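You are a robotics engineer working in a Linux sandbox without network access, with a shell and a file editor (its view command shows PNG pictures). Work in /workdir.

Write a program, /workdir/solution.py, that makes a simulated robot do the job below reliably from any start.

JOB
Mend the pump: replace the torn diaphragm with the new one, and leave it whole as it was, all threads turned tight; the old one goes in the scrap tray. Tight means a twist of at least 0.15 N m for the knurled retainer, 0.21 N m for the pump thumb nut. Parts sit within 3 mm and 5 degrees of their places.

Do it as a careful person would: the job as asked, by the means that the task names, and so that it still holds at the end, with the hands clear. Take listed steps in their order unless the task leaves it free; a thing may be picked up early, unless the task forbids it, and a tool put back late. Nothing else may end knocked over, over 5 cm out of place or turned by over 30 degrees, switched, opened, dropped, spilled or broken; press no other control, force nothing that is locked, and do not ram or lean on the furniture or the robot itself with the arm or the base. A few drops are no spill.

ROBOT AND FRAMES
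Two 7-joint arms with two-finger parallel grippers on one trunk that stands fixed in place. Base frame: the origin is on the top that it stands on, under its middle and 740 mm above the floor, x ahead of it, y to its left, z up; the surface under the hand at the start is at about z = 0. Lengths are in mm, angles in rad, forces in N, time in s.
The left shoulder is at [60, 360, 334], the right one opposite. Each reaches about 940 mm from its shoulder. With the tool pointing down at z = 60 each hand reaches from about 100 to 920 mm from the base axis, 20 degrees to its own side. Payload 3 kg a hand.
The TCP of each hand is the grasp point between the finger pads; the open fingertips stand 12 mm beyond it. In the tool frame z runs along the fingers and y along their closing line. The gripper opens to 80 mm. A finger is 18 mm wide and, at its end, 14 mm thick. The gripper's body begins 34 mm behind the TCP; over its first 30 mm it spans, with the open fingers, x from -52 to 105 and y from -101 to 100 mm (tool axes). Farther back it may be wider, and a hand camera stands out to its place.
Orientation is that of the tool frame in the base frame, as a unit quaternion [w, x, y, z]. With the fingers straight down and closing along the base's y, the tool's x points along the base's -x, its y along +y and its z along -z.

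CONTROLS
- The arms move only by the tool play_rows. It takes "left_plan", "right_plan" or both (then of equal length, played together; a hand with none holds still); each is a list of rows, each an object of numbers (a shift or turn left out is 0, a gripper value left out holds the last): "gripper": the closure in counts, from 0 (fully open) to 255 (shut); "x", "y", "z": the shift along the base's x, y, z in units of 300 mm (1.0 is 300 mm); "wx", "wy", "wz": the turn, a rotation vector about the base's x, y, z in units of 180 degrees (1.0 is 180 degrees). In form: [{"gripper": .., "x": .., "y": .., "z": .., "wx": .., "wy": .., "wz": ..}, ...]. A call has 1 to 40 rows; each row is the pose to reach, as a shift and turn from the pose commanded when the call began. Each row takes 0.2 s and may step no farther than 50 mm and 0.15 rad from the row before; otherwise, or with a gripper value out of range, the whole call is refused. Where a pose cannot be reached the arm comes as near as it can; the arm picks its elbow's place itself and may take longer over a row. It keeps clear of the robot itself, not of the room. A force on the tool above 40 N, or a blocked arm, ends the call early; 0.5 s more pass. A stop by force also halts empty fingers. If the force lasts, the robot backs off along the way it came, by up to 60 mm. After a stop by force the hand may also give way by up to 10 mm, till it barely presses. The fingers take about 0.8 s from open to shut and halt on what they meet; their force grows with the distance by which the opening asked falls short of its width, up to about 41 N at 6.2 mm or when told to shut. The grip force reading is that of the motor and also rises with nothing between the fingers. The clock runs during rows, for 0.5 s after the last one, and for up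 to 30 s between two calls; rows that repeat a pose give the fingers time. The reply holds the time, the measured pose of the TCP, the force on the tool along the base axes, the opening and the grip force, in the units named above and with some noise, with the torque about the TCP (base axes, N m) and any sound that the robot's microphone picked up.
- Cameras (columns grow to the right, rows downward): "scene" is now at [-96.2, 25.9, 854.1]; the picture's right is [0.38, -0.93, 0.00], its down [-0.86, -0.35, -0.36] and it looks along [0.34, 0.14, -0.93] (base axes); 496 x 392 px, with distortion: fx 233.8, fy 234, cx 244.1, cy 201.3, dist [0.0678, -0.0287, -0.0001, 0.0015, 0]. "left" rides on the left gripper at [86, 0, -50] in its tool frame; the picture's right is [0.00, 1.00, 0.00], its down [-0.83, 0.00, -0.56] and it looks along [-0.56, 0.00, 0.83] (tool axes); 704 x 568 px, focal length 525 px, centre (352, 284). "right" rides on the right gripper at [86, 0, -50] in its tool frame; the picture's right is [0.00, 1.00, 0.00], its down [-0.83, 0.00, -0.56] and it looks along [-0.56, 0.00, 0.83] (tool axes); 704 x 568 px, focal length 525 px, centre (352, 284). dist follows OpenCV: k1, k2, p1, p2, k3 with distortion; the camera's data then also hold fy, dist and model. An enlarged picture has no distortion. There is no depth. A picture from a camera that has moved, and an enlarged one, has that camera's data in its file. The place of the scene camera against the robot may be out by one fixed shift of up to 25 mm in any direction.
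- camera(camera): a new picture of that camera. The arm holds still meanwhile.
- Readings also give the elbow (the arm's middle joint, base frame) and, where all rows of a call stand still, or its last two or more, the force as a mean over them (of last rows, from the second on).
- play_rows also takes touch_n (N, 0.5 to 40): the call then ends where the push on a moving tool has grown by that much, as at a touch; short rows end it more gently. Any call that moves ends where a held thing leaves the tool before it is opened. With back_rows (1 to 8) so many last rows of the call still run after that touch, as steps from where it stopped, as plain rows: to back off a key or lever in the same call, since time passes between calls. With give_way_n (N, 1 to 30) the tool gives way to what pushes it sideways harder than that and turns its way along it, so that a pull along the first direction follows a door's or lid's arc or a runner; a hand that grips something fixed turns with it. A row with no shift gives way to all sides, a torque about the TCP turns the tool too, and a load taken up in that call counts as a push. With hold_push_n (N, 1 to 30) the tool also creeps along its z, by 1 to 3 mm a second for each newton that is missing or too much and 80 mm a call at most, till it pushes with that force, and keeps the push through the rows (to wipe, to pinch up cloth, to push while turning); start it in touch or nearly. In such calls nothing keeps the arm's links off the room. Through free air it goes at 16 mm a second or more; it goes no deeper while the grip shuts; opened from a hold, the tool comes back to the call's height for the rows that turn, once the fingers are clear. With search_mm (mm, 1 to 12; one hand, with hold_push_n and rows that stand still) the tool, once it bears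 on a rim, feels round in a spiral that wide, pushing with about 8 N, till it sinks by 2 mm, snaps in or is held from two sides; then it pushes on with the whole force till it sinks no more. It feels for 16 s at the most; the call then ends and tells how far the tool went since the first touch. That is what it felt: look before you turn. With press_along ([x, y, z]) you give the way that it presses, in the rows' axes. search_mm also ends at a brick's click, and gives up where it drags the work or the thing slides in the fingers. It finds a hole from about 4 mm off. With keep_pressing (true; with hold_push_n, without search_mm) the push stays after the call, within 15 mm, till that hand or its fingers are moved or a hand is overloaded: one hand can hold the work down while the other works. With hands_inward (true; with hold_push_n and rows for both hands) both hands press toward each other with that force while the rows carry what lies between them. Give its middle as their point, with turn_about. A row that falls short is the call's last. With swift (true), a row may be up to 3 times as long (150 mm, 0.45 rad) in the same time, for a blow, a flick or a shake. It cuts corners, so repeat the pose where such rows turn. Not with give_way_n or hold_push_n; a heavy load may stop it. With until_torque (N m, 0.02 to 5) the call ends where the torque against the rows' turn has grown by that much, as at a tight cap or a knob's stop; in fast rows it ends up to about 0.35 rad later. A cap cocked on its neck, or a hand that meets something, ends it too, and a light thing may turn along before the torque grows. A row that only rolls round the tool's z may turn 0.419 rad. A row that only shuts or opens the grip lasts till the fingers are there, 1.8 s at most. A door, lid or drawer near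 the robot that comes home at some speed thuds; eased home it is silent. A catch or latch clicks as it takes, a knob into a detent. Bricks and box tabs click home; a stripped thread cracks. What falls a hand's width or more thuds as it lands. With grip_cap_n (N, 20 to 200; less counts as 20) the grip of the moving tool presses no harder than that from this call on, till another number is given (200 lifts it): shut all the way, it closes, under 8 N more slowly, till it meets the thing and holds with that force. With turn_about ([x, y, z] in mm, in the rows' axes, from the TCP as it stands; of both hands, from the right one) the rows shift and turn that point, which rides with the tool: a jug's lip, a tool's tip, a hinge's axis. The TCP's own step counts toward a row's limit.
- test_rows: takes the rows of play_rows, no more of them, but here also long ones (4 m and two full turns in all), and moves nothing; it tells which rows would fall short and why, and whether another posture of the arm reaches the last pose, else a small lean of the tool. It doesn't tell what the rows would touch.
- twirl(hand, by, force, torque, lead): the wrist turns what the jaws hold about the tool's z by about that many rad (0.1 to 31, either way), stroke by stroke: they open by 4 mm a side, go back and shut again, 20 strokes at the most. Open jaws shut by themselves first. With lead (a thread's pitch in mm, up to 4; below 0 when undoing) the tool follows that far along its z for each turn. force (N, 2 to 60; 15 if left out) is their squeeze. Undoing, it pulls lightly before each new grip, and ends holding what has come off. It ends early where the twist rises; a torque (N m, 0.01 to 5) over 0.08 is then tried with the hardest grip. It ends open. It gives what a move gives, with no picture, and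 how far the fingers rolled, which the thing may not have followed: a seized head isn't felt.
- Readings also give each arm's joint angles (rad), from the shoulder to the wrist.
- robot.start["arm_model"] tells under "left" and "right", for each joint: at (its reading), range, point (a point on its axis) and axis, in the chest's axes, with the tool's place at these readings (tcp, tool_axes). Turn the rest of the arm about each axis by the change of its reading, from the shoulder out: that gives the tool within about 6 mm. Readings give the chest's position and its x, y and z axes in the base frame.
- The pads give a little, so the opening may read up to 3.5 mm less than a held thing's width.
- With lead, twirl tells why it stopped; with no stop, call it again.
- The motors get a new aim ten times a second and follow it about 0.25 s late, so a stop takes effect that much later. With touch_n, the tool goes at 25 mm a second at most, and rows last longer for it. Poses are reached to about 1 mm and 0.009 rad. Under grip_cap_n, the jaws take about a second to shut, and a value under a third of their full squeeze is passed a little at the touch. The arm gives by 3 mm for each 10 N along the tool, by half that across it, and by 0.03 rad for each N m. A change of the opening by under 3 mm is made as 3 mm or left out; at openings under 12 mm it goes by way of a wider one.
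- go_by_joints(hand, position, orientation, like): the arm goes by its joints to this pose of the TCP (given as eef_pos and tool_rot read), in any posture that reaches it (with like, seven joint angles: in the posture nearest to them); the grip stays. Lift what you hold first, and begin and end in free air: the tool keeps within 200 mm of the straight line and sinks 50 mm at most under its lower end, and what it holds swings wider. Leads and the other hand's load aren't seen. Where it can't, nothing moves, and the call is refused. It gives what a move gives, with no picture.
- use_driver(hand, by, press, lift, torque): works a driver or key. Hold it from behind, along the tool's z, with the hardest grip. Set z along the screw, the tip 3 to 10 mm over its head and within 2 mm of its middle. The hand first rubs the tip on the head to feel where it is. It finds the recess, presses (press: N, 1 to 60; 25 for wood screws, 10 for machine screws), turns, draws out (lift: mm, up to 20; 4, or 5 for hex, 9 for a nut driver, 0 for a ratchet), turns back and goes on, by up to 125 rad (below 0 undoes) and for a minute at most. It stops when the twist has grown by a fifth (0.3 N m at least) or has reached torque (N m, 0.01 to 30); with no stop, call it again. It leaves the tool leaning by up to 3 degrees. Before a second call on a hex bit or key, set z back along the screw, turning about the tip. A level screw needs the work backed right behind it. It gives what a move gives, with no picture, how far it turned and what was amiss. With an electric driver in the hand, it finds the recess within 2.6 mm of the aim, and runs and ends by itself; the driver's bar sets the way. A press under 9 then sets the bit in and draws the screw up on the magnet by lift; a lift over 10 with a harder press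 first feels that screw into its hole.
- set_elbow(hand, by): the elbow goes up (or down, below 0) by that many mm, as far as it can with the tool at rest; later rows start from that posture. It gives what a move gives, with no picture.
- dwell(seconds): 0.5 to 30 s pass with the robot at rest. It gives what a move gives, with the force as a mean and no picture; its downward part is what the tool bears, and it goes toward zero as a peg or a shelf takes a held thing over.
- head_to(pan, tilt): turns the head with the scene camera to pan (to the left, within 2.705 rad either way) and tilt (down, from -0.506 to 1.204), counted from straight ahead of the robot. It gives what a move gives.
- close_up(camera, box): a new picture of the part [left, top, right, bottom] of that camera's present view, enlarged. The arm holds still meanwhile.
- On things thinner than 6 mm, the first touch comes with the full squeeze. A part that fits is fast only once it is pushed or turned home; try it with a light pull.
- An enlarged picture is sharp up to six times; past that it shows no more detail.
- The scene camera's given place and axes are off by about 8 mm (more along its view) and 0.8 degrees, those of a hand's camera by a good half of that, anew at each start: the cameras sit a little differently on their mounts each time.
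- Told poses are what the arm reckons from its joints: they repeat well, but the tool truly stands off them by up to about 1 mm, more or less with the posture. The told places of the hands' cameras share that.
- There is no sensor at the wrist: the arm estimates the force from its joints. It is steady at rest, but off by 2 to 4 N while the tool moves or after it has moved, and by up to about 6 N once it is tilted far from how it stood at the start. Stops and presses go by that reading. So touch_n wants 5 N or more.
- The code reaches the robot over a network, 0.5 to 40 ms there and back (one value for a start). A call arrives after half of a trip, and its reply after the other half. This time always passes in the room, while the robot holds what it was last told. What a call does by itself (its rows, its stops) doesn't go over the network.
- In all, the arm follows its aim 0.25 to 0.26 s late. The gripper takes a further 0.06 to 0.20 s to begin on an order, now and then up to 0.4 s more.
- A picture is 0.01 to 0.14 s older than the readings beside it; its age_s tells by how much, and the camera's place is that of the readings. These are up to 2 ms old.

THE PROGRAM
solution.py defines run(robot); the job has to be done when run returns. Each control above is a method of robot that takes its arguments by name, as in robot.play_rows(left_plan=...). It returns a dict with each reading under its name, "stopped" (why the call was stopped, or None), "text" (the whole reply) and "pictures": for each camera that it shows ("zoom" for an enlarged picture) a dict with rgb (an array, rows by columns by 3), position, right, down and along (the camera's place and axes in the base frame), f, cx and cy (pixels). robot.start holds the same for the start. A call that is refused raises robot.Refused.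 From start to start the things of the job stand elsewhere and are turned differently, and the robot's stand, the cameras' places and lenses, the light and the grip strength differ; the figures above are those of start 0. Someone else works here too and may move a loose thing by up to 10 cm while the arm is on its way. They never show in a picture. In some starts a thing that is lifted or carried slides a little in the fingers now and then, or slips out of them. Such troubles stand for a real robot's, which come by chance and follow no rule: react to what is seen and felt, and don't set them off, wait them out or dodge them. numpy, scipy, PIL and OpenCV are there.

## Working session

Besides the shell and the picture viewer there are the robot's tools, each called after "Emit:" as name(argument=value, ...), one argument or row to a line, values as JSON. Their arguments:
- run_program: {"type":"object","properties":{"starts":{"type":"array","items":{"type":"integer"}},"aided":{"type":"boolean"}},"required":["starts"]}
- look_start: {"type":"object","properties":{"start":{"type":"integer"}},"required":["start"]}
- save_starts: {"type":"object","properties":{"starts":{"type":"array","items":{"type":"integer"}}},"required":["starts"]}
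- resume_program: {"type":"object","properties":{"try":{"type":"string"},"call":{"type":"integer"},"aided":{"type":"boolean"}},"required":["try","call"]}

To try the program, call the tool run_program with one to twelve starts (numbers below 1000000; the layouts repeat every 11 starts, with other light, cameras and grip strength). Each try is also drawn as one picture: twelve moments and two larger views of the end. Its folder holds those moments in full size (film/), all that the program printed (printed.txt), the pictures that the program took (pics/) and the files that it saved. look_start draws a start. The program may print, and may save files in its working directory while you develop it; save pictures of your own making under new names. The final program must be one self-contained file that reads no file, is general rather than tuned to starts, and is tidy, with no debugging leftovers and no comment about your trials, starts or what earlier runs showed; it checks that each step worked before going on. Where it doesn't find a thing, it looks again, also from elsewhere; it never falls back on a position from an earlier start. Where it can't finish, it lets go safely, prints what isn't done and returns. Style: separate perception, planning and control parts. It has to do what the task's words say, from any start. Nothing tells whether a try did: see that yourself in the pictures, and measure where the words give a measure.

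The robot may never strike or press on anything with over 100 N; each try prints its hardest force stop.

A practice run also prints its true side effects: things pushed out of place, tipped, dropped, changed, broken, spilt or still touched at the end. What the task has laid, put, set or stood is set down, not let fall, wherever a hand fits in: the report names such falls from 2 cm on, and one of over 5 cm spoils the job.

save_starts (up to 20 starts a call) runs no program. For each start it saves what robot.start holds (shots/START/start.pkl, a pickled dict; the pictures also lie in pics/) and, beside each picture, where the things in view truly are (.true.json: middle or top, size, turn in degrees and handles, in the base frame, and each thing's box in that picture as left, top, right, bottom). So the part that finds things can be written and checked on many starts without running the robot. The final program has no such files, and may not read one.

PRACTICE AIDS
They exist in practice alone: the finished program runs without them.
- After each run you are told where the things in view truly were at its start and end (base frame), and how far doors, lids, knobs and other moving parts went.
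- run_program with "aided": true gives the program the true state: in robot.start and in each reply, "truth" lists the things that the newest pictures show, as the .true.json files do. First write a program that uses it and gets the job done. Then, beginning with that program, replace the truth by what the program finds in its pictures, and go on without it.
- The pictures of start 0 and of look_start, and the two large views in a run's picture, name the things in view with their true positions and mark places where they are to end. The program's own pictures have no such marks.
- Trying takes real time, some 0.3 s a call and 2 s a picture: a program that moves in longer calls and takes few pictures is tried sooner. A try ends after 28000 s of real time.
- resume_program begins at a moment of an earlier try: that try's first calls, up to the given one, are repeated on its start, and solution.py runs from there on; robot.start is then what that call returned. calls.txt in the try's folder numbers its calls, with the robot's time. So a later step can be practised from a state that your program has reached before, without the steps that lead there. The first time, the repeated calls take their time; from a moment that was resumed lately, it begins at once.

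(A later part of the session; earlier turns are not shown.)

```bash
cd /workdir; cat src/c_percept.py
```

```text
# --------------------------------------------------------------------------------------------
# Perception
#
# Things are found by fitting their edges to a picture of a hand camera.  A hand's frame has its
# origin at the TCP, z from the fingertips toward the wrist and x toward the camera.
# --------------------------------------------------------------------------------------------

def chroma(rgb):
    logs = np.log(rgb + 4)
    return logs[..., :2] - logs[..., 1:]


class Eye:
    """A hand camera.  `mount` is how it sits against its told place, good to `error` mm."""

    def __init__(self):
        self.mount, self.error = np.eye(4), 5.0
        self.table = None

    def learn_table(self, views):
        """Take the commonest warm colour in the pictures for that of the table."""
        colours = np.vstack([chroma(view.rgb[::4, ::4]).reshape(-1, 2) for view in views])
        colours = colours[(colours > (0.05, 0.1)).all(1)]
        self.table = np.median(colours, 0)
        for _ in range(3):
            self.table = np.median(colours[(np.abs(colours - self.table) < (0.06, 0.1)).all(1)], 0)

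    def has(self, colour, rgb):
        relative = chroma(rgb) - self.table
        return ((relative > colour[0]) & (relative < colour[1])).all(-1)


class View:
    """One picture of a hand camera, with the hand's pose and opening at that time."""

    def __init__(self, picture, eye, hand, opening):
        self.eye, self.hand = eye, hand
        self.rgb = cv2.GaussianBlur(np.asarray(picture["rgb"], np.float32), (0, 0), 0.9)
        self.focal = picture["f"]
        self.centre = np.array([picture["cx"], picture["cy"]]) - 0.5
        axes = np.c_[picture["right"], picture["down"], picture["along"]]
        self.told = frame(picture["position"], Rotation.from_matrix(axes).as_rotvec())
        self.open = np.zeros(self.rgb.shape[:2], np.uint8)
        self.open[3:-3, 3:-3] = 1
        slack = eye.error
        finger = lifted(box(-9 - slack, 9 + slack, -1 - slack, 15 + slack), 0) + (0, opening / 2, 0)
        finger = np.vstack([finger + (0, 0, -9.5 - slack), finger + (0, 0, 25)])
        for side in (1, -1):
            self.paint(self.open, carry(hand, finger * (1, side, 1)), 0)

    @property
    def camera(self):
        return self.told @ self.eye.mount

    def paint(self, image, points, value, grown=0):
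        """Fill the outline of a convex body's corners in an image."""
        hull = cv2.convexHull(self.project(points).round().astype(np.int32))
        cv2.fillConvexPoly(image, hull, value)
        cv2.polylines(image, [hull], True, value, 2 * grown + 1)

    def cover(self, shape, pose):
        """Leave out what a shape hides."""
        for solid in shape.solids:
            self.paint(self.open, carry(pose, solid.corners()), 0, grown=6)

    def project(self, points):
        local = carry(inverse(self.camera), points)
        return self.centre + self.focal * local[..., :2] / np.maximum(local[..., 2:], 1.0)

    @staticmethod
    def sample(image, pixels):
        grid = pixels.reshape(-1, *np.atleast_2d(pixels).shape[-2:]).astype(np.float32)
        values = cv2.remap(image, grid, None, cv2.INTER_LINEAR)
        return values.reshape(pixels.shape[:-1] + image.shape[2:])

    def shows(self, pixels):
        return self.sample(self.open, pixels) > 0

    def pixels_per_mm(self, point):
        return self.focal / distance(point, self.camera[:3, 3])

    def visible(self, shape, pose, points):
        """Which of a shape's points this picture can show."""
        eye = carry(inverse(pose), self.camera[:3, 3])
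        return shape.shown(points, eye) & self.shows(self.project(carry(pose, points)))

    def coloured(self, colour, points):
        """The share of some points that have a colour."""
        return self.eye.has(colour, self.sample(self.rgb, self.project(points))).mean() if len(points) else 0


@dataclass
class Match:
    """Edge points of a shape, each with the line in a picture on which it was found."""
    view: View
    points: np.ndarray
    normals: np.ndarray
    offsets: np.ndarray
    expected: int

    def errors(self, pose):
        return (self.view.project(carry(pose, self.points)) * self.normals).sum(1) - self.offsets


@dataclass
class Sighting:
    """Where a shape was seen; `support` is the share of its edges that the pictures bear out."""
    pose: np.ndarray
    support: float
    matches: list


def match_edges(view, shape, pose, reach):
    """Look across each edge of the shape, up to `reach` pixels, for an edge in the picture."""
    seen = view.visible(shape, pose, shape.points)
    points, tangents = shape.points[seen], shape.tangents[seen]
    if len(points) < 12:
        return Match(view, np.zeros((0, 3)), np.zeros((0, 2)), np.zeros(0), 1)
    pixels = view.project(carry(pose, points))
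    along = view.project(carry(pose, points + 0.1 * tangents)) - pixels
    along /= np.linalg.norm(along, axis=1)[:, None] + 1e-9
    normals = np.c_[along[:, 1], -along[:, 0]]
    steps = np.arange(-np.ceil(reach) - 1.5, np.ceil(reach) + 1.6, 0.5)
    line = pixels[:, None] + steps[None, :, None] * normals[:, None]
    profile = np.mean([view.sample(view.rgb, line + k * along[:, None])
                       for k in (-2, -1, 0, 1, 2)], 0)
    profile /= profile.mean(1, keepdims=True) + 16
    slope = np.linalg.norm(profile[:, 2:] - profile[:, :-2], axis=2)
    before, here, after, steps = slope[:, :-2], slope[:, 1:-1], slope[:, 2:], steps[2:-2]
    peak = (here >= before) & (here > after) & (here > 0.035)
    worth = peak * np.sqrt(here) * np.exp(-(steps / reach) ** 2)
    rows, best = np.arange(len(points)), worth.argmax(1)
    before, here, after = before[rows, best], here[rows, best], after[rows, best]
    shift = steps[best] + 0.25 * (after - before) / np.maximum(2 * here - before - after, 1e-6)
    found = peak[rows, best] & view.shows(pixels + shift[:, None] * normals)
    offsets = (pixels * normals).sum(1) + shift
    return Match(view, points[found], normals[found], offsets[found], len(points))


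def adjust(errors, values, spread, tolerance):
    """Robust least squares for values that are about zero within `spread`; 0 holds one fixed."""
    spread = np.array(spread, float)
    basis = np.diag(spread)[spread > 0]
    x = values[spread > 0] / spread[spread > 0]
    for _ in range(3):
        now = errors(x @ basis)
        jacobian = np.array([errors((x + 1e-3 * e) @ basis) - now for e in np.eye(len(x))]).T / 1e-3
        weights = 0.1 / (1 + (now / tolerance) ** 2) ** 2
        x = x - np.linalg.solve(jacobian.T @ (weights[:, None] * jacobian) + np.eye(len(x)),
                                jacobian.T @ (weights * now) + x)
    return x @ basis


def fit(views, shape, guess, spread, slack):
    """Move a shape that lies within `slack` mm of its pictures onto them.

    `spread` tells how far it may shift along, and turn about, its own axes.
    """
    scale = np.mean([view.pixels_per_mm(carry(guess, (0, 0, shape.top))) for view in views])
    tolerance = max(1.0, 0.25 * scale)

    def errors(x):
        return np.concatenate([match.errors(guess @ frame(x[:3], x[3:])) for match in matches])

    change, pose = np.zeros(6), guess
    for reach in np.geomspace(max(2 * tolerance, slack * scale), 1.5 * tolerance, 5):
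        matches = [match_edges(view, shape, pose, reach) for view in views]
        if len(errors(change)) < 12:
            return Sighting(guess, 0.0, matches)
        change = adjust(errors, change, spread, reach / 2)
        pose = guess @ frame(change[:3], change[3:])
    near = np.abs(errors(change)) < tolerance
    return Sighting(pose, near.sum() / sum(match.expected for match in matches), matches)


def best_of(sightings):
    return max(filter(None, sightings), key=lambda sighting: sighting.support, default=None)


def credible(view, thing, sighting):
    face = thing.shape.face[view.visible(thing.shape, sighting.pose, thing.shape.face)]
    if sighting.support >= 0.45 and view.coloured(thing.colour, carry(sighting.pose, face)) >= 0.6:
        return sighting
    return None


def confirm(view, thing, guess, slack=2.5):
    """The thing if it stands level at about this pose, else None."""
    spread = (4, 4, 0.7 * view.eye.error, 0, 0, 0.06 if thing.period else 0)
    return credible(view, thing, fit([view], thing.shape, guess, spread, slack))


def plan_fields(view, thing, centre, half, cell):
    """Edge strength in eight directions, and the thing's colour, on a level square of cells."""
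    ticks = np.arange(-half, half + 1) * cell
    x, y = np.meshgrid(centre[0] + ticks, centre[1] + ticks)
    pixels = view.project(np.dstack([x, y, np.full_like(x, centre[2])]))
    blur = max(0.3, 0.4 * cell * view.pixels_per_mm(centre))
    plan = view.sample(cv2.GaussianBlur(view.rgb, (0, 0), blur), pixels)
    shown = cv2.erode(view.shows(pixels).astype(np.uint8), np.ones((3, 3)))
    dx, dy = (cv2.Sobel(np.log(plan + 16), cv2.CV_32F, *d, scale=0.125) for d in ((1, 0), (0, 1)))
    cos2, sin2 = (dx * dx - dy * dy).sum(2), 2 * (dx * dy).sum(2)
    strength = shown * np.hypot(cos2, sin2) / (np.hypot(cos2, sin2) + 0.06 ** 2)
    angle = np.arctan2(sin2, cos2) / 2
    edges = [cv2.GaussianBlur(strength * np.cos(angle - k * np.pi / 8) ** 8, (0, 0), 0.8)
             for k in range(8)]
    return np.array(edges + [shown * view.eye.has(thing.colour, plan)], np.float32)


def template(view, shape, pose, centre, whole):
    """Edge points, their directions (0 to 7) and inner points, as they fall on a level plane.

    Only the face, not the `whole` shape, keeps its look when it is slid far.
    """
    def flat(points):
        rays = carry(pose, points) - eye
        return (eye + rays * (centre[2] - eye[2]) / rays[:, 2:] - centre)[:, :2]

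    eye = view.camera[:3, 3]
    chosen = (shape.shown(shape.points, carry(inverse(pose), eye)) if whole
              else shape.points[:, 2] == shape.top)
    chosen = np.flatnonzero(chosen)[::max(1, chosen.sum() // (140 if whole else 70))]
    spots = flat(shape.points[chosen])
    along = flat(shape.points[chosen] + shape.tangents[chosen]) - spots
    directions = np.round(np.arctan2(along[:, 0], -along[:, 1]) * 8 / np.pi).astype(int) % 8
    return spots, directions, flat(shape.core if whole else shape.face)


def scan(views, thing, poses, centre, radius, rises=(0,), whole=True, allowed=None):
    """Slide a thing over the pictures from each of some poses that lie about a centre.

    Gives the best place for each pose as a sighting, the likeliest first.
    """
    cell = 2.0 if thing.period and not whole else 1.25
    templates = [[template(view, thing.shape, pose, centre, whole) for view in views] for pose in poses]
    span = int(radius / cell)
    margin = int(max(np.abs(spots).max() for each in templates for spots, _, _ in each) / cell) + 6
    fields = [np.stack([plan_fields(view, thing, centre + (0, 0, rise), span + margin, cell)
                        for rise in rises], 1) for view in views]
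    ticks = np.arange(-span, span + 1) * cell
    shifts = np.stack(np.meshgrid(rises, ticks, ticks, indexing="ij")[::-1], -1)
    weights = allowed(centre + shifts) if allowed else 1.0

    def mean_over(field, layers, spots):
        corners = np.round(spots / cell).astype(int) + margin
        return sum(field[layer, :, j:j + len(ticks), i:i + len(ticks)]
                   for layer, (i, j) in zip(layers, corners)) / len(spots)

    found = []
    for pose, each in zip(poses, templates):
        score = weights * sum(mean_over(field, directions, spots) * (0.2 + mean_over(field, repeat(8), inner))
                              for field, (spots, directions, inner) in zip(fields, each))
        best = np.unravel_index(score.argmax(), score.shape)
        found.append(Sighting(shifted(pose, shifts[best]), score[best] / len(views), []))
    return sorted(found, key=lambda sighting: -sighting.support)


def seek_near(view, thing, guess, radius=12.0):
    """The thing if it stands level within `radius` of this pose and is turned alike."""
    poses = [turned(guess, turn) for turn in (np.linspace(-0.07, 0.07, 5) if thing.period else [0])]
    centre = carry(guess, (0, 0, thing.shape.top))
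    rises = (0, 4, -4) if view.eye.error > 2 else (0,)
    starts = [start.pose for rise in rises
              for start in scan([view], thing, poses, centre, radius, [rise])[:6 // len(rises)]]
    sighting = best_of(confirm(view, thing, start) for start in [guess] + starts)
    if sighting:
        ray = carry(sighting.pose, (0, 0, thing.shape.top)) - view.camera[:3, 3]
        sighting.pose = shifted(sighting.pose, ray * (guess[2, 3] - sighting.pose[2, 3]) / ray[2])
    return sighting


def hints(view, thing, guess, radius, allowed=None):
    """Level poses within `radius` of a guess at which the picture looks like the thing's face."""
    period = min(thing.period, np.pi)
    poses = [turned(guess, turn) for turn in (np.arange(-period / 2, period / 2, 0.07) if period else [0])]
    return scan([view], thing, poses, carry(guess, (0, 0, thing.shape.top)), radius, [0], False, allowed)


def seek(view, thing, guess, radius):
    """The thing if it stands level within `radius` of the guess."""
    flips = (0, np.pi) if thing.period > np.pi else (0,)
    return best_of(seek_near(view, thing, turned(hint.pose, flip))
                   for hint in hints(view, thing, guess, radius)[:2] for flip in flips)


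def attitudes(part):
    """The ways in which a part may be turned after a fall."""
    if part.period:
        tips = ((0, 0, 0), (0.5, 0, 0), (-0.5, 0, 0), (0, 0.3, 0), (0, -0.3, 0))
        yaws = yaw_of(part.pose) + np.arange(-part.period / 2, part.period / 2, 0.08)
        return [level((0, 0), 0, yaw) @ frame(rotation=tip) for yaw, tip in product(yaws, tips)]
    return [leaning(level((0, 0), 0, yaw), tilt)
            for tilt in np.pi / 10 * np.arange(6 if part.reversible else 11)
            for yaw in np.linspace(0, 2 * np.pi, 1 + int(19 * np.sin(tilt)), endpoint=False)]


def squared(part, pose):
    """A fitted pose without a needless tilt; a round part has its y axis level."""
    tilt = tilt_of(pose)
    if np.sin(tilt) < (0.05 if part.period else 0.1):
        yaw, tilt = yaw_of(pose if part.period else part.pose), np.pi * round(tilt / np.pi)
    elif part.period:
        return pose
    else:
        yaw = bearing(pose[:2, 2])
    return leaning(frame(pose[:3, 3], (0, 0, yaw)), tilt)


def heights_over(things, place, within):
    """The heights over a place that come within some distance of the table or of a thing."""
    column = np.array([(place[0], place[1], z) for z in range(4, 175, 6)], float)
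    return column[np.min([column[:, 2] - 5] + [thing.gaps(column) for thing in things], 0) < within, 2]


def seek_fallen(views, part, place, things):
    """A part if it lies near a place in any attitude, borne by the table or by known things."""
    def plausibility(sighting):
        edges, core = (carry(sighting.pose, points) for points in (shape.points, shape.core))
        gap = min([edges[:, 2].min()] + [thing.gaps(edges).min() for thing in things])
        buried = max([(thing.gaps(core) < -1).mean() for thing in things])
        tint = np.mean([view.coloured(part.colour, core) for view in views])
        return sighting.support * min(1.0, 0.4 + tint) - 0.02 * min(abs(gap), 6) - buried

    def vacant(middles):
        return np.all([thing.gaps(middles) > 0.3 * shape.top for thing in things if isinstance(thing, Part)], 0)

    shape, centre = part.shape, np.array([place[0], place[1], 4.0])
    rises = heights_over(things, place, 42) - centre[2]
    poses = [frame(centre) @ attitude @ frame((0, 0, -shape.top / 2)) for attitude in attitudes(part)]
    spread = (3, 3, 3, 0.15, 0.15, 0.08 if part.period else 0)
    sightings = [fit(views, shape, start.pose, spread, 3.0) for radius, count in ((45, 24), (8, 8))
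                 for start in scan(views, part, poses, centre, radius, rises, allowed=vacant)[:count]]
    best = max(sightings, key=plausibility)
    return Sighting(squared(part, best.pose), plausibility(best), best.matches)


def on_pump(view, pump, part, seated):
    """Whether a part is on its pins and, if that is asked, down on its seat."""
    seat = pump.seat_of(part)
    rises = (0, 3, 6, 9) if part.thread and not seated else (0,)
    sighting = best_of(seek_near(view, part, raised(seat, rise)) for rise in rises)
    return bool(sighting) and distance(place_of(sighting.pose), place_of(seat)) < (1.8 if seated else 5)


def in_hand(view, plate, hold):
    """The pose of a held plate in the hand's frame, or None if it is not about as expected."""
    spread = (1.5, 0.7, 3, 0.01, 0.05, 0.01)
    sighting = best_of(credible(view, plate, fit([view], plate.shape, view.hand @ raised(hold, -slide),
                                                 spread, 2.0)) for slide in (0, 3, 6, 9))
    return inverse(view.hand) @ sighting.pose if sighting else None


def is_upside_down(view, plate, pose):
    """Whether a plate lacks the mark of its upper face."""
    if plate.badge is None:
        return False
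    red = np.log(view.sample(view.rgb, view.project(carry(pose, plate.badge)))[..., 0] + 8)
    return np.median(np.abs(red[:, 3:] - red[:, :-3]).max(1)) < 0.45


def is_gone(view, part):
    """Whether the bare table shows where a part should be."""
    core = carry(part.pose, part.shape.core)
    return (view.shows(view.project(core)).all() and view.coloured(TABLE, core) > 0.7
            and not seek_near(view, part, part.pose))


def calibrate(sightings, thing, height):
    """Find how a camera sits from several views of a thing that stands level at a known height.

    Gives the thing's pose.
    """
    matches = [match for sighting in sightings for match in sighting.matches]
    views = [match.view for match in matches]
    eye, guess = views[0].eye, at_height(sightings[0].pose, height)
    spread = (20, 20, 0, 0, 0, 0.1 if thing.period else 0, 3, 3, 9, 0.006, 0.006, 0.006)
    values, pose = np.zeros(12), guess
    for tolerance in (300, 10, 1.5, 1.0, 0.8):
        if tolerance <= 1:
            matches = [match_edges(view, thing.shape, pose, 2.5) for view in views]

        def errors(x):
            eye.mount = frame(x[6:9], x[9:])
            return np.concatenate([match.errors(guess @ frame(x[:3], x[3:6])) for match in matches])

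        values = adjust(errors, values, spread, tolerance)
        pose, eye.mount = guess @ frame(values[:3], values[3:6]), frame(values[6:9], values[9:])
    eye.error = 0.8 if len(views) > 1 else 3.0
    return pose


def first_sight(view, thing, guess, radius):
    """Find a thing with a camera that may sit far off along its view, and make up for that."""
    sightings = []
    for depth in (24, -24, 12, -12, 0):
        view.eye.mount = frame((0, 0, depth))
        sightings.append(seek(view, thing, guess, radius))
    sighting = best_of(sightings)
    if sighting:
        sighting.pose = calibrate([sighting], thing, guess[2, 3])
    return sighting


class Floor:
    """Where the table is bare, apart from known things.

    Whatever else stands on it, or is hidden, counts as `TALLEST` high.
    """
    TALLEST, WALLS = 280.0, np.array([740.0, 875.0])
    CELL, CORNER = 2.5, np.array([-100.0, -600.0])

    def __init__(self):
        self.map = np.full((560, 400), -250.0, np.float32)

    def note(self, views, known):
        """Add what some views show; the known things are given as (shape, pose)."""
        cells = np.dstack(np.indices(self.map.shape)[::-1]) * self.CELL + self.CORNER
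        ground = np.dstack([cells, np.zeros(self.map.shape)])
        bare = (self.map > 0).astype(np.uint8)
        for view in views:
            bare |= view.sample(self._bare(view, known), view.project(ground))
        bare = cv2.morphologyEx(bare, cv2.MORPH_OPEN, np.ones((5, 5)))
        inside, outside = (cv2.distanceTransform(m, cv2.DIST_L2, 5) for m in (bare, 1 - bare))
        self.map = self.CELL * np.clip(inside - outside, -100, 100)

    @staticmethod
    def _bare(view, known):
        bare = view.eye.has(TABLE, cv2.GaussianBlur(view.rgb, (0, 0), 1.5)).astype(np.uint8)
        for shape, pose in known:
            for solid in shape.solids:
                view.paint(bare, carry(pose, solid.corners()), 1, grown=12)
        return cv2.morphologyEx(bare, cv2.MORPH_CLOSE, np.ones((7, 7))) & view.open

    def gaps(self, points):
        """How far each point is from the walls and from everything unknown."""
        beside = View.sample(self.map, (points[..., :2] - self.CORNER) / self.CELL)
        return np.minimum(np.maximum(beside, points[..., 2] - self.TALLEST),
                          (self.WALLS - points[..., :2]).min(-1))
```

```bash
cd /workdir; cat src/a_geom.py src/b_parts.py
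```

```text
"""Replace the diaphragm of the pump and put the pump together again.

Lengths are in mm, angles in rad.  A pose is a 4 x 4 matrix, in the base frame unless said
otherwise.  The file runs from geometry and the parts' shapes through perception, planning and
control to the job itself.
"""
from contextlib import suppress
from dataclasses import dataclass
from functools import partial
from itertools import chain, islice, product, repeat

import cv2
import numpy as np
from scipy.spatial.transform import Rotation


class Trouble(Exception):
    """A step did not work."""


class Unreachable(Trouble):
    """A hand has no way to a pose."""


class Lost(Exception):
    """A step is past mending."""


# --------------------------------------------------------------------------------------------
# Geometry
# --------------------------------------------------------------------------------------------

def frame(position=(0, 0, 0), rotation=(0, 0, 0)):
    """The pose with this position and this rotation vector."""
    pose = np.eye(4)
    pose[:3, :3] = cv2.Rodrigues(np.array(rotation, float))[0]
    pose[:3, 3] = position
    return pose


def level(xy, z=0.0, yaw=0.0):
    """The pose of a thing that stands level."""
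    return frame((xy[0], xy[1], z), (0, 0, yaw))


def shifted(pose, shift):
    return frame(shift) @ pose


def raised(pose, by):
    return shifted(pose, (0, 0, by))


def turned(pose, by):
    return pose @ level((0, 0), 0, by)


def leaning(pose, by):
    return pose @ frame(rotation=(0, by, 0))


def at_height(pose, z):
    return raised(pose, z - pose[2, 3])


def carry(pose, points):
    """Points given in a pose's own frame, in the frame that holds the pose."""
    return np.asarray(points, float) @ pose[:3, :3].T + pose[:3, 3]


def inverse(pose):
    return np.linalg.inv(pose)


def turn_between(start, end, near=(0, 0, 0)):
    """The rotation vector that takes one pose's axes to the other's, the nearest to a given one."""
    turn = Rotation.from_matrix(end[:3, :3] @ start[:3, :3].T).as_rotvec()
    other_way = turn * (1 - 2 * np.pi / max(np.linalg.norm(turn), 1e-9))
    return min(turn, other_way, key=lambda vector: distance(vector, near))


def place_of(pose):
    return pose[:2, 3].copy()


def yaw_of(pose):
    return float(np.arctan2(pose[1, 0] - pose[0, 1], pose[0, 0] + pose[1, 1]))


def lean_of(pose):
    """The rotation vector that tips a level pose of the same yaw into this one."""
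    return turn_between(level((0, 0), 0, yaw_of(pose)), pose)


def tilt_of(pose):
    return float(np.arccos(np.clip(pose[2, 2], -1, 1)))


def pitch_of(pose):
    """How far a pose's z axis leans toward x."""
    return float(np.arctan2(pose[0, 2], pose[2, 2]))


def angle_between(start, end):
    return float(np.linalg.norm(turn_between(start, end)))


def heading(yaw):
    return np.array([np.cos(yaw), np.sin(yaw)])


def bearing(vector):
    return float(np.arctan2(vector[1], vector[0]))


def distance(a, b):
    return float(np.linalg.norm(np.subtract(a, b)))


def wrapped(angle, around=0.0, period=2 * np.pi):
    """The equal angle that lies nearest to `around`."""
    return (angle - around + period / 2) % period - period / 2 + around


def lifted(outline, z):
    return np.c_[outline, np.full(len(outline), float(z))]


def box(x0, x1, y0, y1):
    return np.array([(x0, y0), (x1, y0), (x1, y1), (x0, y1)], float)


def patch(x0, x1, y0, y1, z):
    """Rows of points that fill a level rectangle."""
    return np.array([[(x, y, z) for x in np.arange(x0, x1, 0.5)] for y in np.linspace(y0, y1, 5)])


def circle(radius, x=0.0, y=0.0, corners=48):
    angles = np.linspace(0, 2 * np.pi, corners, endpoint=False)
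    return np.c_[x + radius * np.cos(angles), y + radius * np.sin(angles)]


def rounded(length, width, radius, facets=3):
    """A rectangle whose corners are rounded in a few facets."""
    signs = ((1, 1), (-1, 1), (-1, -1), (1, -1))
    return np.array([np.multiply(sign, (length / 2 - radius, width / 2 - radius))
                     + radius * heading((quarter + facet / facets) * np.pi / 2)
                     for quarter, sign in enumerate(signs) for facet in range(facets + 1)])


# --------------------------------------------------------------------------------------------
# The things of the job, each with its origin in the middle of its underside
# --------------------------------------------------------------------------------------------

@dataclass
class Solid:
    """An upright convex prism; without `edges` it only hides what lies behind it."""
    outline: np.ndarray
    foot: float
    top: float
    edges: bool = True

    def faces(self):
        sides = np.roll(self.outline, -1, 0) - self.outline
        normals = np.c_[sides[:, 1], -sides[:, 0], np.zeros(len(sides))]
        normals /= np.linalg.norm(normals, axis=1)[:, None]
        limits = np.r_[(normals[:, :2] * self.outline).sum(1), self.top, -self.foot]
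        return np.vstack([normals, (0, 0, 1), (0, 0, -1)]), limits

    def corners(self):
        return np.vstack([lifted(self.outline, z) for z in (self.foot, self.top)])

    def gaps(self, points):
        """How far the points lie outside, at the least."""
        normals, limits = self.faces()
        return (points @ normals.T - limits).max(-1)

    def hides(self, points, eye):
        """Which points cannot be seen from the eye because this solid is in between."""
        normals, limits = self.faces()
        room = limits - 0.15 - points @ normals.T
        speed = (eye - points) @ normals.T
        when = room / np.where(np.abs(speed) < 1e-9, 1e-9, speed)
        enters = np.where(speed < 0, when, 0).max(1)
        leaves = np.where(speed >= 0, when, 1).min(1)
        return enters < leaves


class Shape:
    """Solids, and flat outlines on them, sampled as points along their edges.

    The top of the first solid is the face by whose outline and colour the shape is known.
    """

    def __init__(self, solids, marks=()):
        self.solids, self.marks = list(solids), list(marks)
        lines = [(solid.outline, z) for solid in self.solids if solid.edges
                 for z in (solid.top, solid.foot)] + self.marks
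        samples = [self._sample(outline, z) for outline, z in lines]
        self.points, self.tangents = (np.vstack(part) for part in zip(*samples))
        self.top = self.solids[0].top
        rim = samples[0][0]
        self.face = (0.8 * rim + 0.2 * rim.mean(0))[::max(1, len(rim) // 24)]
        self.core = self.face - (0, 0, (self.top - self.solids[0].foot) / 2)

    @staticmethod
    def _sample(outline, z, spacing=2.0):
        sides = np.roll(outline, -1, 0) - outline
        lengths = np.linalg.norm(sides, axis=1)
        count = int(np.clip(lengths.sum() / spacing, 20, 160))
        along = (np.arange(count) + 0.5) * lengths.sum() / count
        side = np.searchsorted(np.cumsum(lengths), along)
        tangents = sides[side] / lengths[side, None]
        points = outline[side] + tangents * (along - (np.cumsum(lengths) - lengths)[side])[:, None]
        return lifted(points, z), lifted(tangents, 0.0)

    @staticmethod
    def joined(members):
        """One shape from several, each given with its shift and whether its edges count."""
        solids = [Solid(s.outline + shift[:2], s.foot + shift[2], s.top + shift[2], s.edges and edges)
                  for shape, shift, edges in members for s in shape.solids]
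        marks = [(outline + shift[:2], z + shift[2])
                 for shape, shift, edges in members if edges for outline, z in shape.marks]
        return Shape(solids, marks)

    def shown(self, points, eye):
        return ~np.any([solid.hides(points, eye) for solid in self.solids], axis=0)

    def gaps(self, points):
        return np.min([solid.gaps(points) for solid in self.solids], axis=0)


# Colours as ranges of log(red / green) and log(green / blue), counted from those of the table.
TABLE = ((-0.10, -0.16), (0.10, 0.16))
GREY = ((-0.40, -0.55), (-0.09, -0.12))
BEIGE = ((-0.30, -0.32), (-0.07, 0.00))
BROWN = ((-0.17, -0.30), (0.20, 0.15))
BLUE = ((-3.0, -3.0), (-0.20, -0.46))
GREEN = ((-3.0, -0.20), (-0.40, 3.0))
RED = ((0.25, -3.0), (3.0, 0.10))

STUD_X, STUD_TOP, SCREW_TOP = 44.0, 142.0, 90.0
TRAY_FLOOR, BOARD_TOP, SPARE_HEIGHT = 4.0, 8.0, 20.0
FINGERTIP = 12.0


@dataclass(eq=False)
class Thing:
    """`period` is the turn after which it looks the same: 0 if it is round.

    A hollow thing has `walls`, which a hand has to keep clear of instead of its shape.
    """
    name: str
    shape: Shape
    colour: tuple
    period: float
    pose: np.ndarray = None
    walls: Shape = None

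    def gaps(self, points):
        return (self.walls or self.shape).gaps(carry(inverse(self.pose), points))

    def holds(self, point):
        return self.shape.gaps(carry(inverse(self.pose), point)) < 0

    def shows(self, point, eye):
        """Whether a point can be seen past this thing."""
        point, eye = carry(inverse(self.pose), [point, eye])
        return (self.walls or self.shape).shown(point[None], eye)[0]


@dataclass
class Thread:
    """Of its `length` in turns, the part is screwed on by `turns`.

    `sweep` is the turn that the hand has room for, `torque` what counts as tight (N m).
    """
    pitch: float
    length: float
    turns: float
    sweep: float
    torque: float


@dataclass(eq=False)
class Part(Thing):
    """A part of the pump.

    `seat` is its pose on the pump, turned as the hand has to hold it; `pin` is the height of
    the stud or screw that it goes over; `grip` is the TCP's height over its underside, and
    `lowest` the least height of the TCP at which the hand clears the pump.  A part may be laid
    on another one, its `stand`: that saves room, and the fingers get well round a thin part.
    It is `astray` if it lies where no hand of the robot has laid it.  A plate's `badge` is a
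    patch, beside the fingers, of a mark that only its upper face bears.
    """
    width: float = 0.0
    grip: float = 0.0
    seat: np.ndarray = None
    pin: float = STUD_TOP
    lowest: float = 99.0
    reversible: bool = True
    thread: Thread = None
    stand: Thing = None
    astray: bool = False
    badge: np.ndarray = None

    @property
    def middle(self):
        return carry(self.pose, (0, 0, self.shape.top / 2))


def plate(width, height, marks=()):
    holes = [circle(4.5, x) for x in (-STUD_X, STUD_X)]
    return Shape([Solid(rounded(112, width, 12), 0, height)],
                 [(outline, height) for outline in holes + list(marks)])


def ring(radius, bore, height):
    return Shape([Solid(circle(radius), 0, height)], [(circle(bore), z) for z in (0, height)])


def make_nut(x):
    shape = Shape([Solid(circle(14.2), 6, 17), Solid(circle(8), 0, 6)], [(circle(4.2), z) for z in (0, 17)])
    return Part("thumb nut", shape, GREY, 0, width=28, grip=15, reversible=False,
                seat=level((x, 0), 131, 1.5), thread=Thread(1.25, 6.4, 6.4, 3.0, 0.21))


def make_plates():
    """The plates from the top one down."""
    block = plate(50, 20)
    barbs = [(box(x - 3.3, x + 3.3, -45, -31), 10) for x in (-17.5, 17.5)]
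    block = Shape(block.solids + [Solid(box(-23, 23, -45, -25), 5, 9.5, False)], block.marks + barbs)
    gasket = plate(56, 4, [circle(12, x) for x in (-17, 17)])
    valve = plate(48, 9, [circle(8, x) for x in (-17, 17)])
    chamber = plate(56, 16, [circle(19)])
    plates = [Part("pump head", block, BLUE, 2 * np.pi, width=50, grip=14, seat=level((0, 0), 111),
                   badge=patch(14, 27, -20, -16, 20)),
              Part("head gasket", gasket, GREEN, np.pi, width=55, grip=5, seat=level((0, 0), 107)),
              Part("valve plate", valve, BEIGE, np.pi, width=48, grip=13.3, seat=level((0, 0), 98),
                   badge=patch(18, 32, -3, 3, 9)),
              Part("chamber plate", chamber, GREY, np.pi, width=56, grip=17, seat=level((0, 0), 82))]
    for stand, part in zip(plates, plates[1:]):
        part.stand = stand
    return plates


def make_retainer():
    return Part("retainer", ring(13.15, 3.2, 13), GREY, 0, width=26, grip=15,
                seat=level((0, 0), 82, 0.75), pin=SCREW_TOP, thread=Thread(0.8, 6.6, 6.6, 1.5, 0.15))


def make_diaphragm(name, colour, stand):
    return Part(name, ring(26, 3.6, 4), colour, 0, width=50.5, grip=7,
                seat=level((0, 0), 78, 0.62), pin=SCREW_TOP, lowest=85, stand=stand)


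def make_tray():
    sides = [box(-65, 65, a, b) for a, b in ((-65, -61), (61, 65))]
    sides += [box(a, b, -65, 65) for a, b in ((-65, -61), (61, 65))]
    walls = Shape([Solid(box(-65, 65, -65, 65), 0, TRAY_FLOOR)] + [Solid(side, 0, 35) for side in sides])
    return Thing("scrap tray", Shape([Solid(rounded(130, 130, 10), 0, 35)]), RED, np.pi / 2, walls=walls)


class Pump(Thing):
    """The pump's body with the parts that are on it; x points from the stack to the motor."""
    BASE = box(-65, 155, -55, 55)
    SOLE = Shape([Solid(BASE, 0, 6)]).points[:160:2]
    TAIL = np.array([-61.0, 0.0, 0.0])
    MOTOR_GRIP, MOTOR_WIDTH = level((125, 0), 38), 54.6
    NOOKS = lifted([(0, 0), (100, 45), (100, -45), (95, 0), (10, 50), (10, -50), (-75, 0)], 0)
    BODY = Shape([Solid(BASE, 0, 6),
                  Solid(box(-58, 58, -32, 32), 6, 66, False),
                  Solid(circle(22), 66, 78),
                  Solid(circle(2.5, corners=12), 78, SCREW_TOP, False)]
                 + [Solid(box(58, 146, -y, y), 38 - z, 38 + z, False) for y, z in ((27, 15), (22, 22), (15, 27))]
                 + [Solid(circle(4, x, corners=12), 66, STUD_TOP - 1, False)
                    for x in (-STUD_X, STUD_X)],
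                 [(circle(3.15, x), STUD_TOP) for x in (-STUD_X, STUD_X)])

    def __init__(self, parts):
        super().__init__("pump", self.BODY, GREY, 2 * np.pi)
        self.assemble(parts)

    def seat_of(self, part):
        return self.pose @ part.seat

    def without(self, part):
        return [other for other in self.parts if other is not part]

    def assemble(self, parts):
        self.parts = list(parts)
        plates = sorted((p for p in self.parts if p.period), key=lambda p: -p.seat[2, 3])
        rings = [part for part in self.parts if not part.period]
        self.colour = plates[0].colour if plates else (BLUE[0], GREY[1])
        members = [(part.shape, part.seat[:3, 3], part is plates[0]) for part in plates]
        members.append((self.BODY, np.zeros(3), True))
        members += [(part.shape, part.seat[:3, 3], True) for part in rings]
        self.shape = Shape.joined(members)
```

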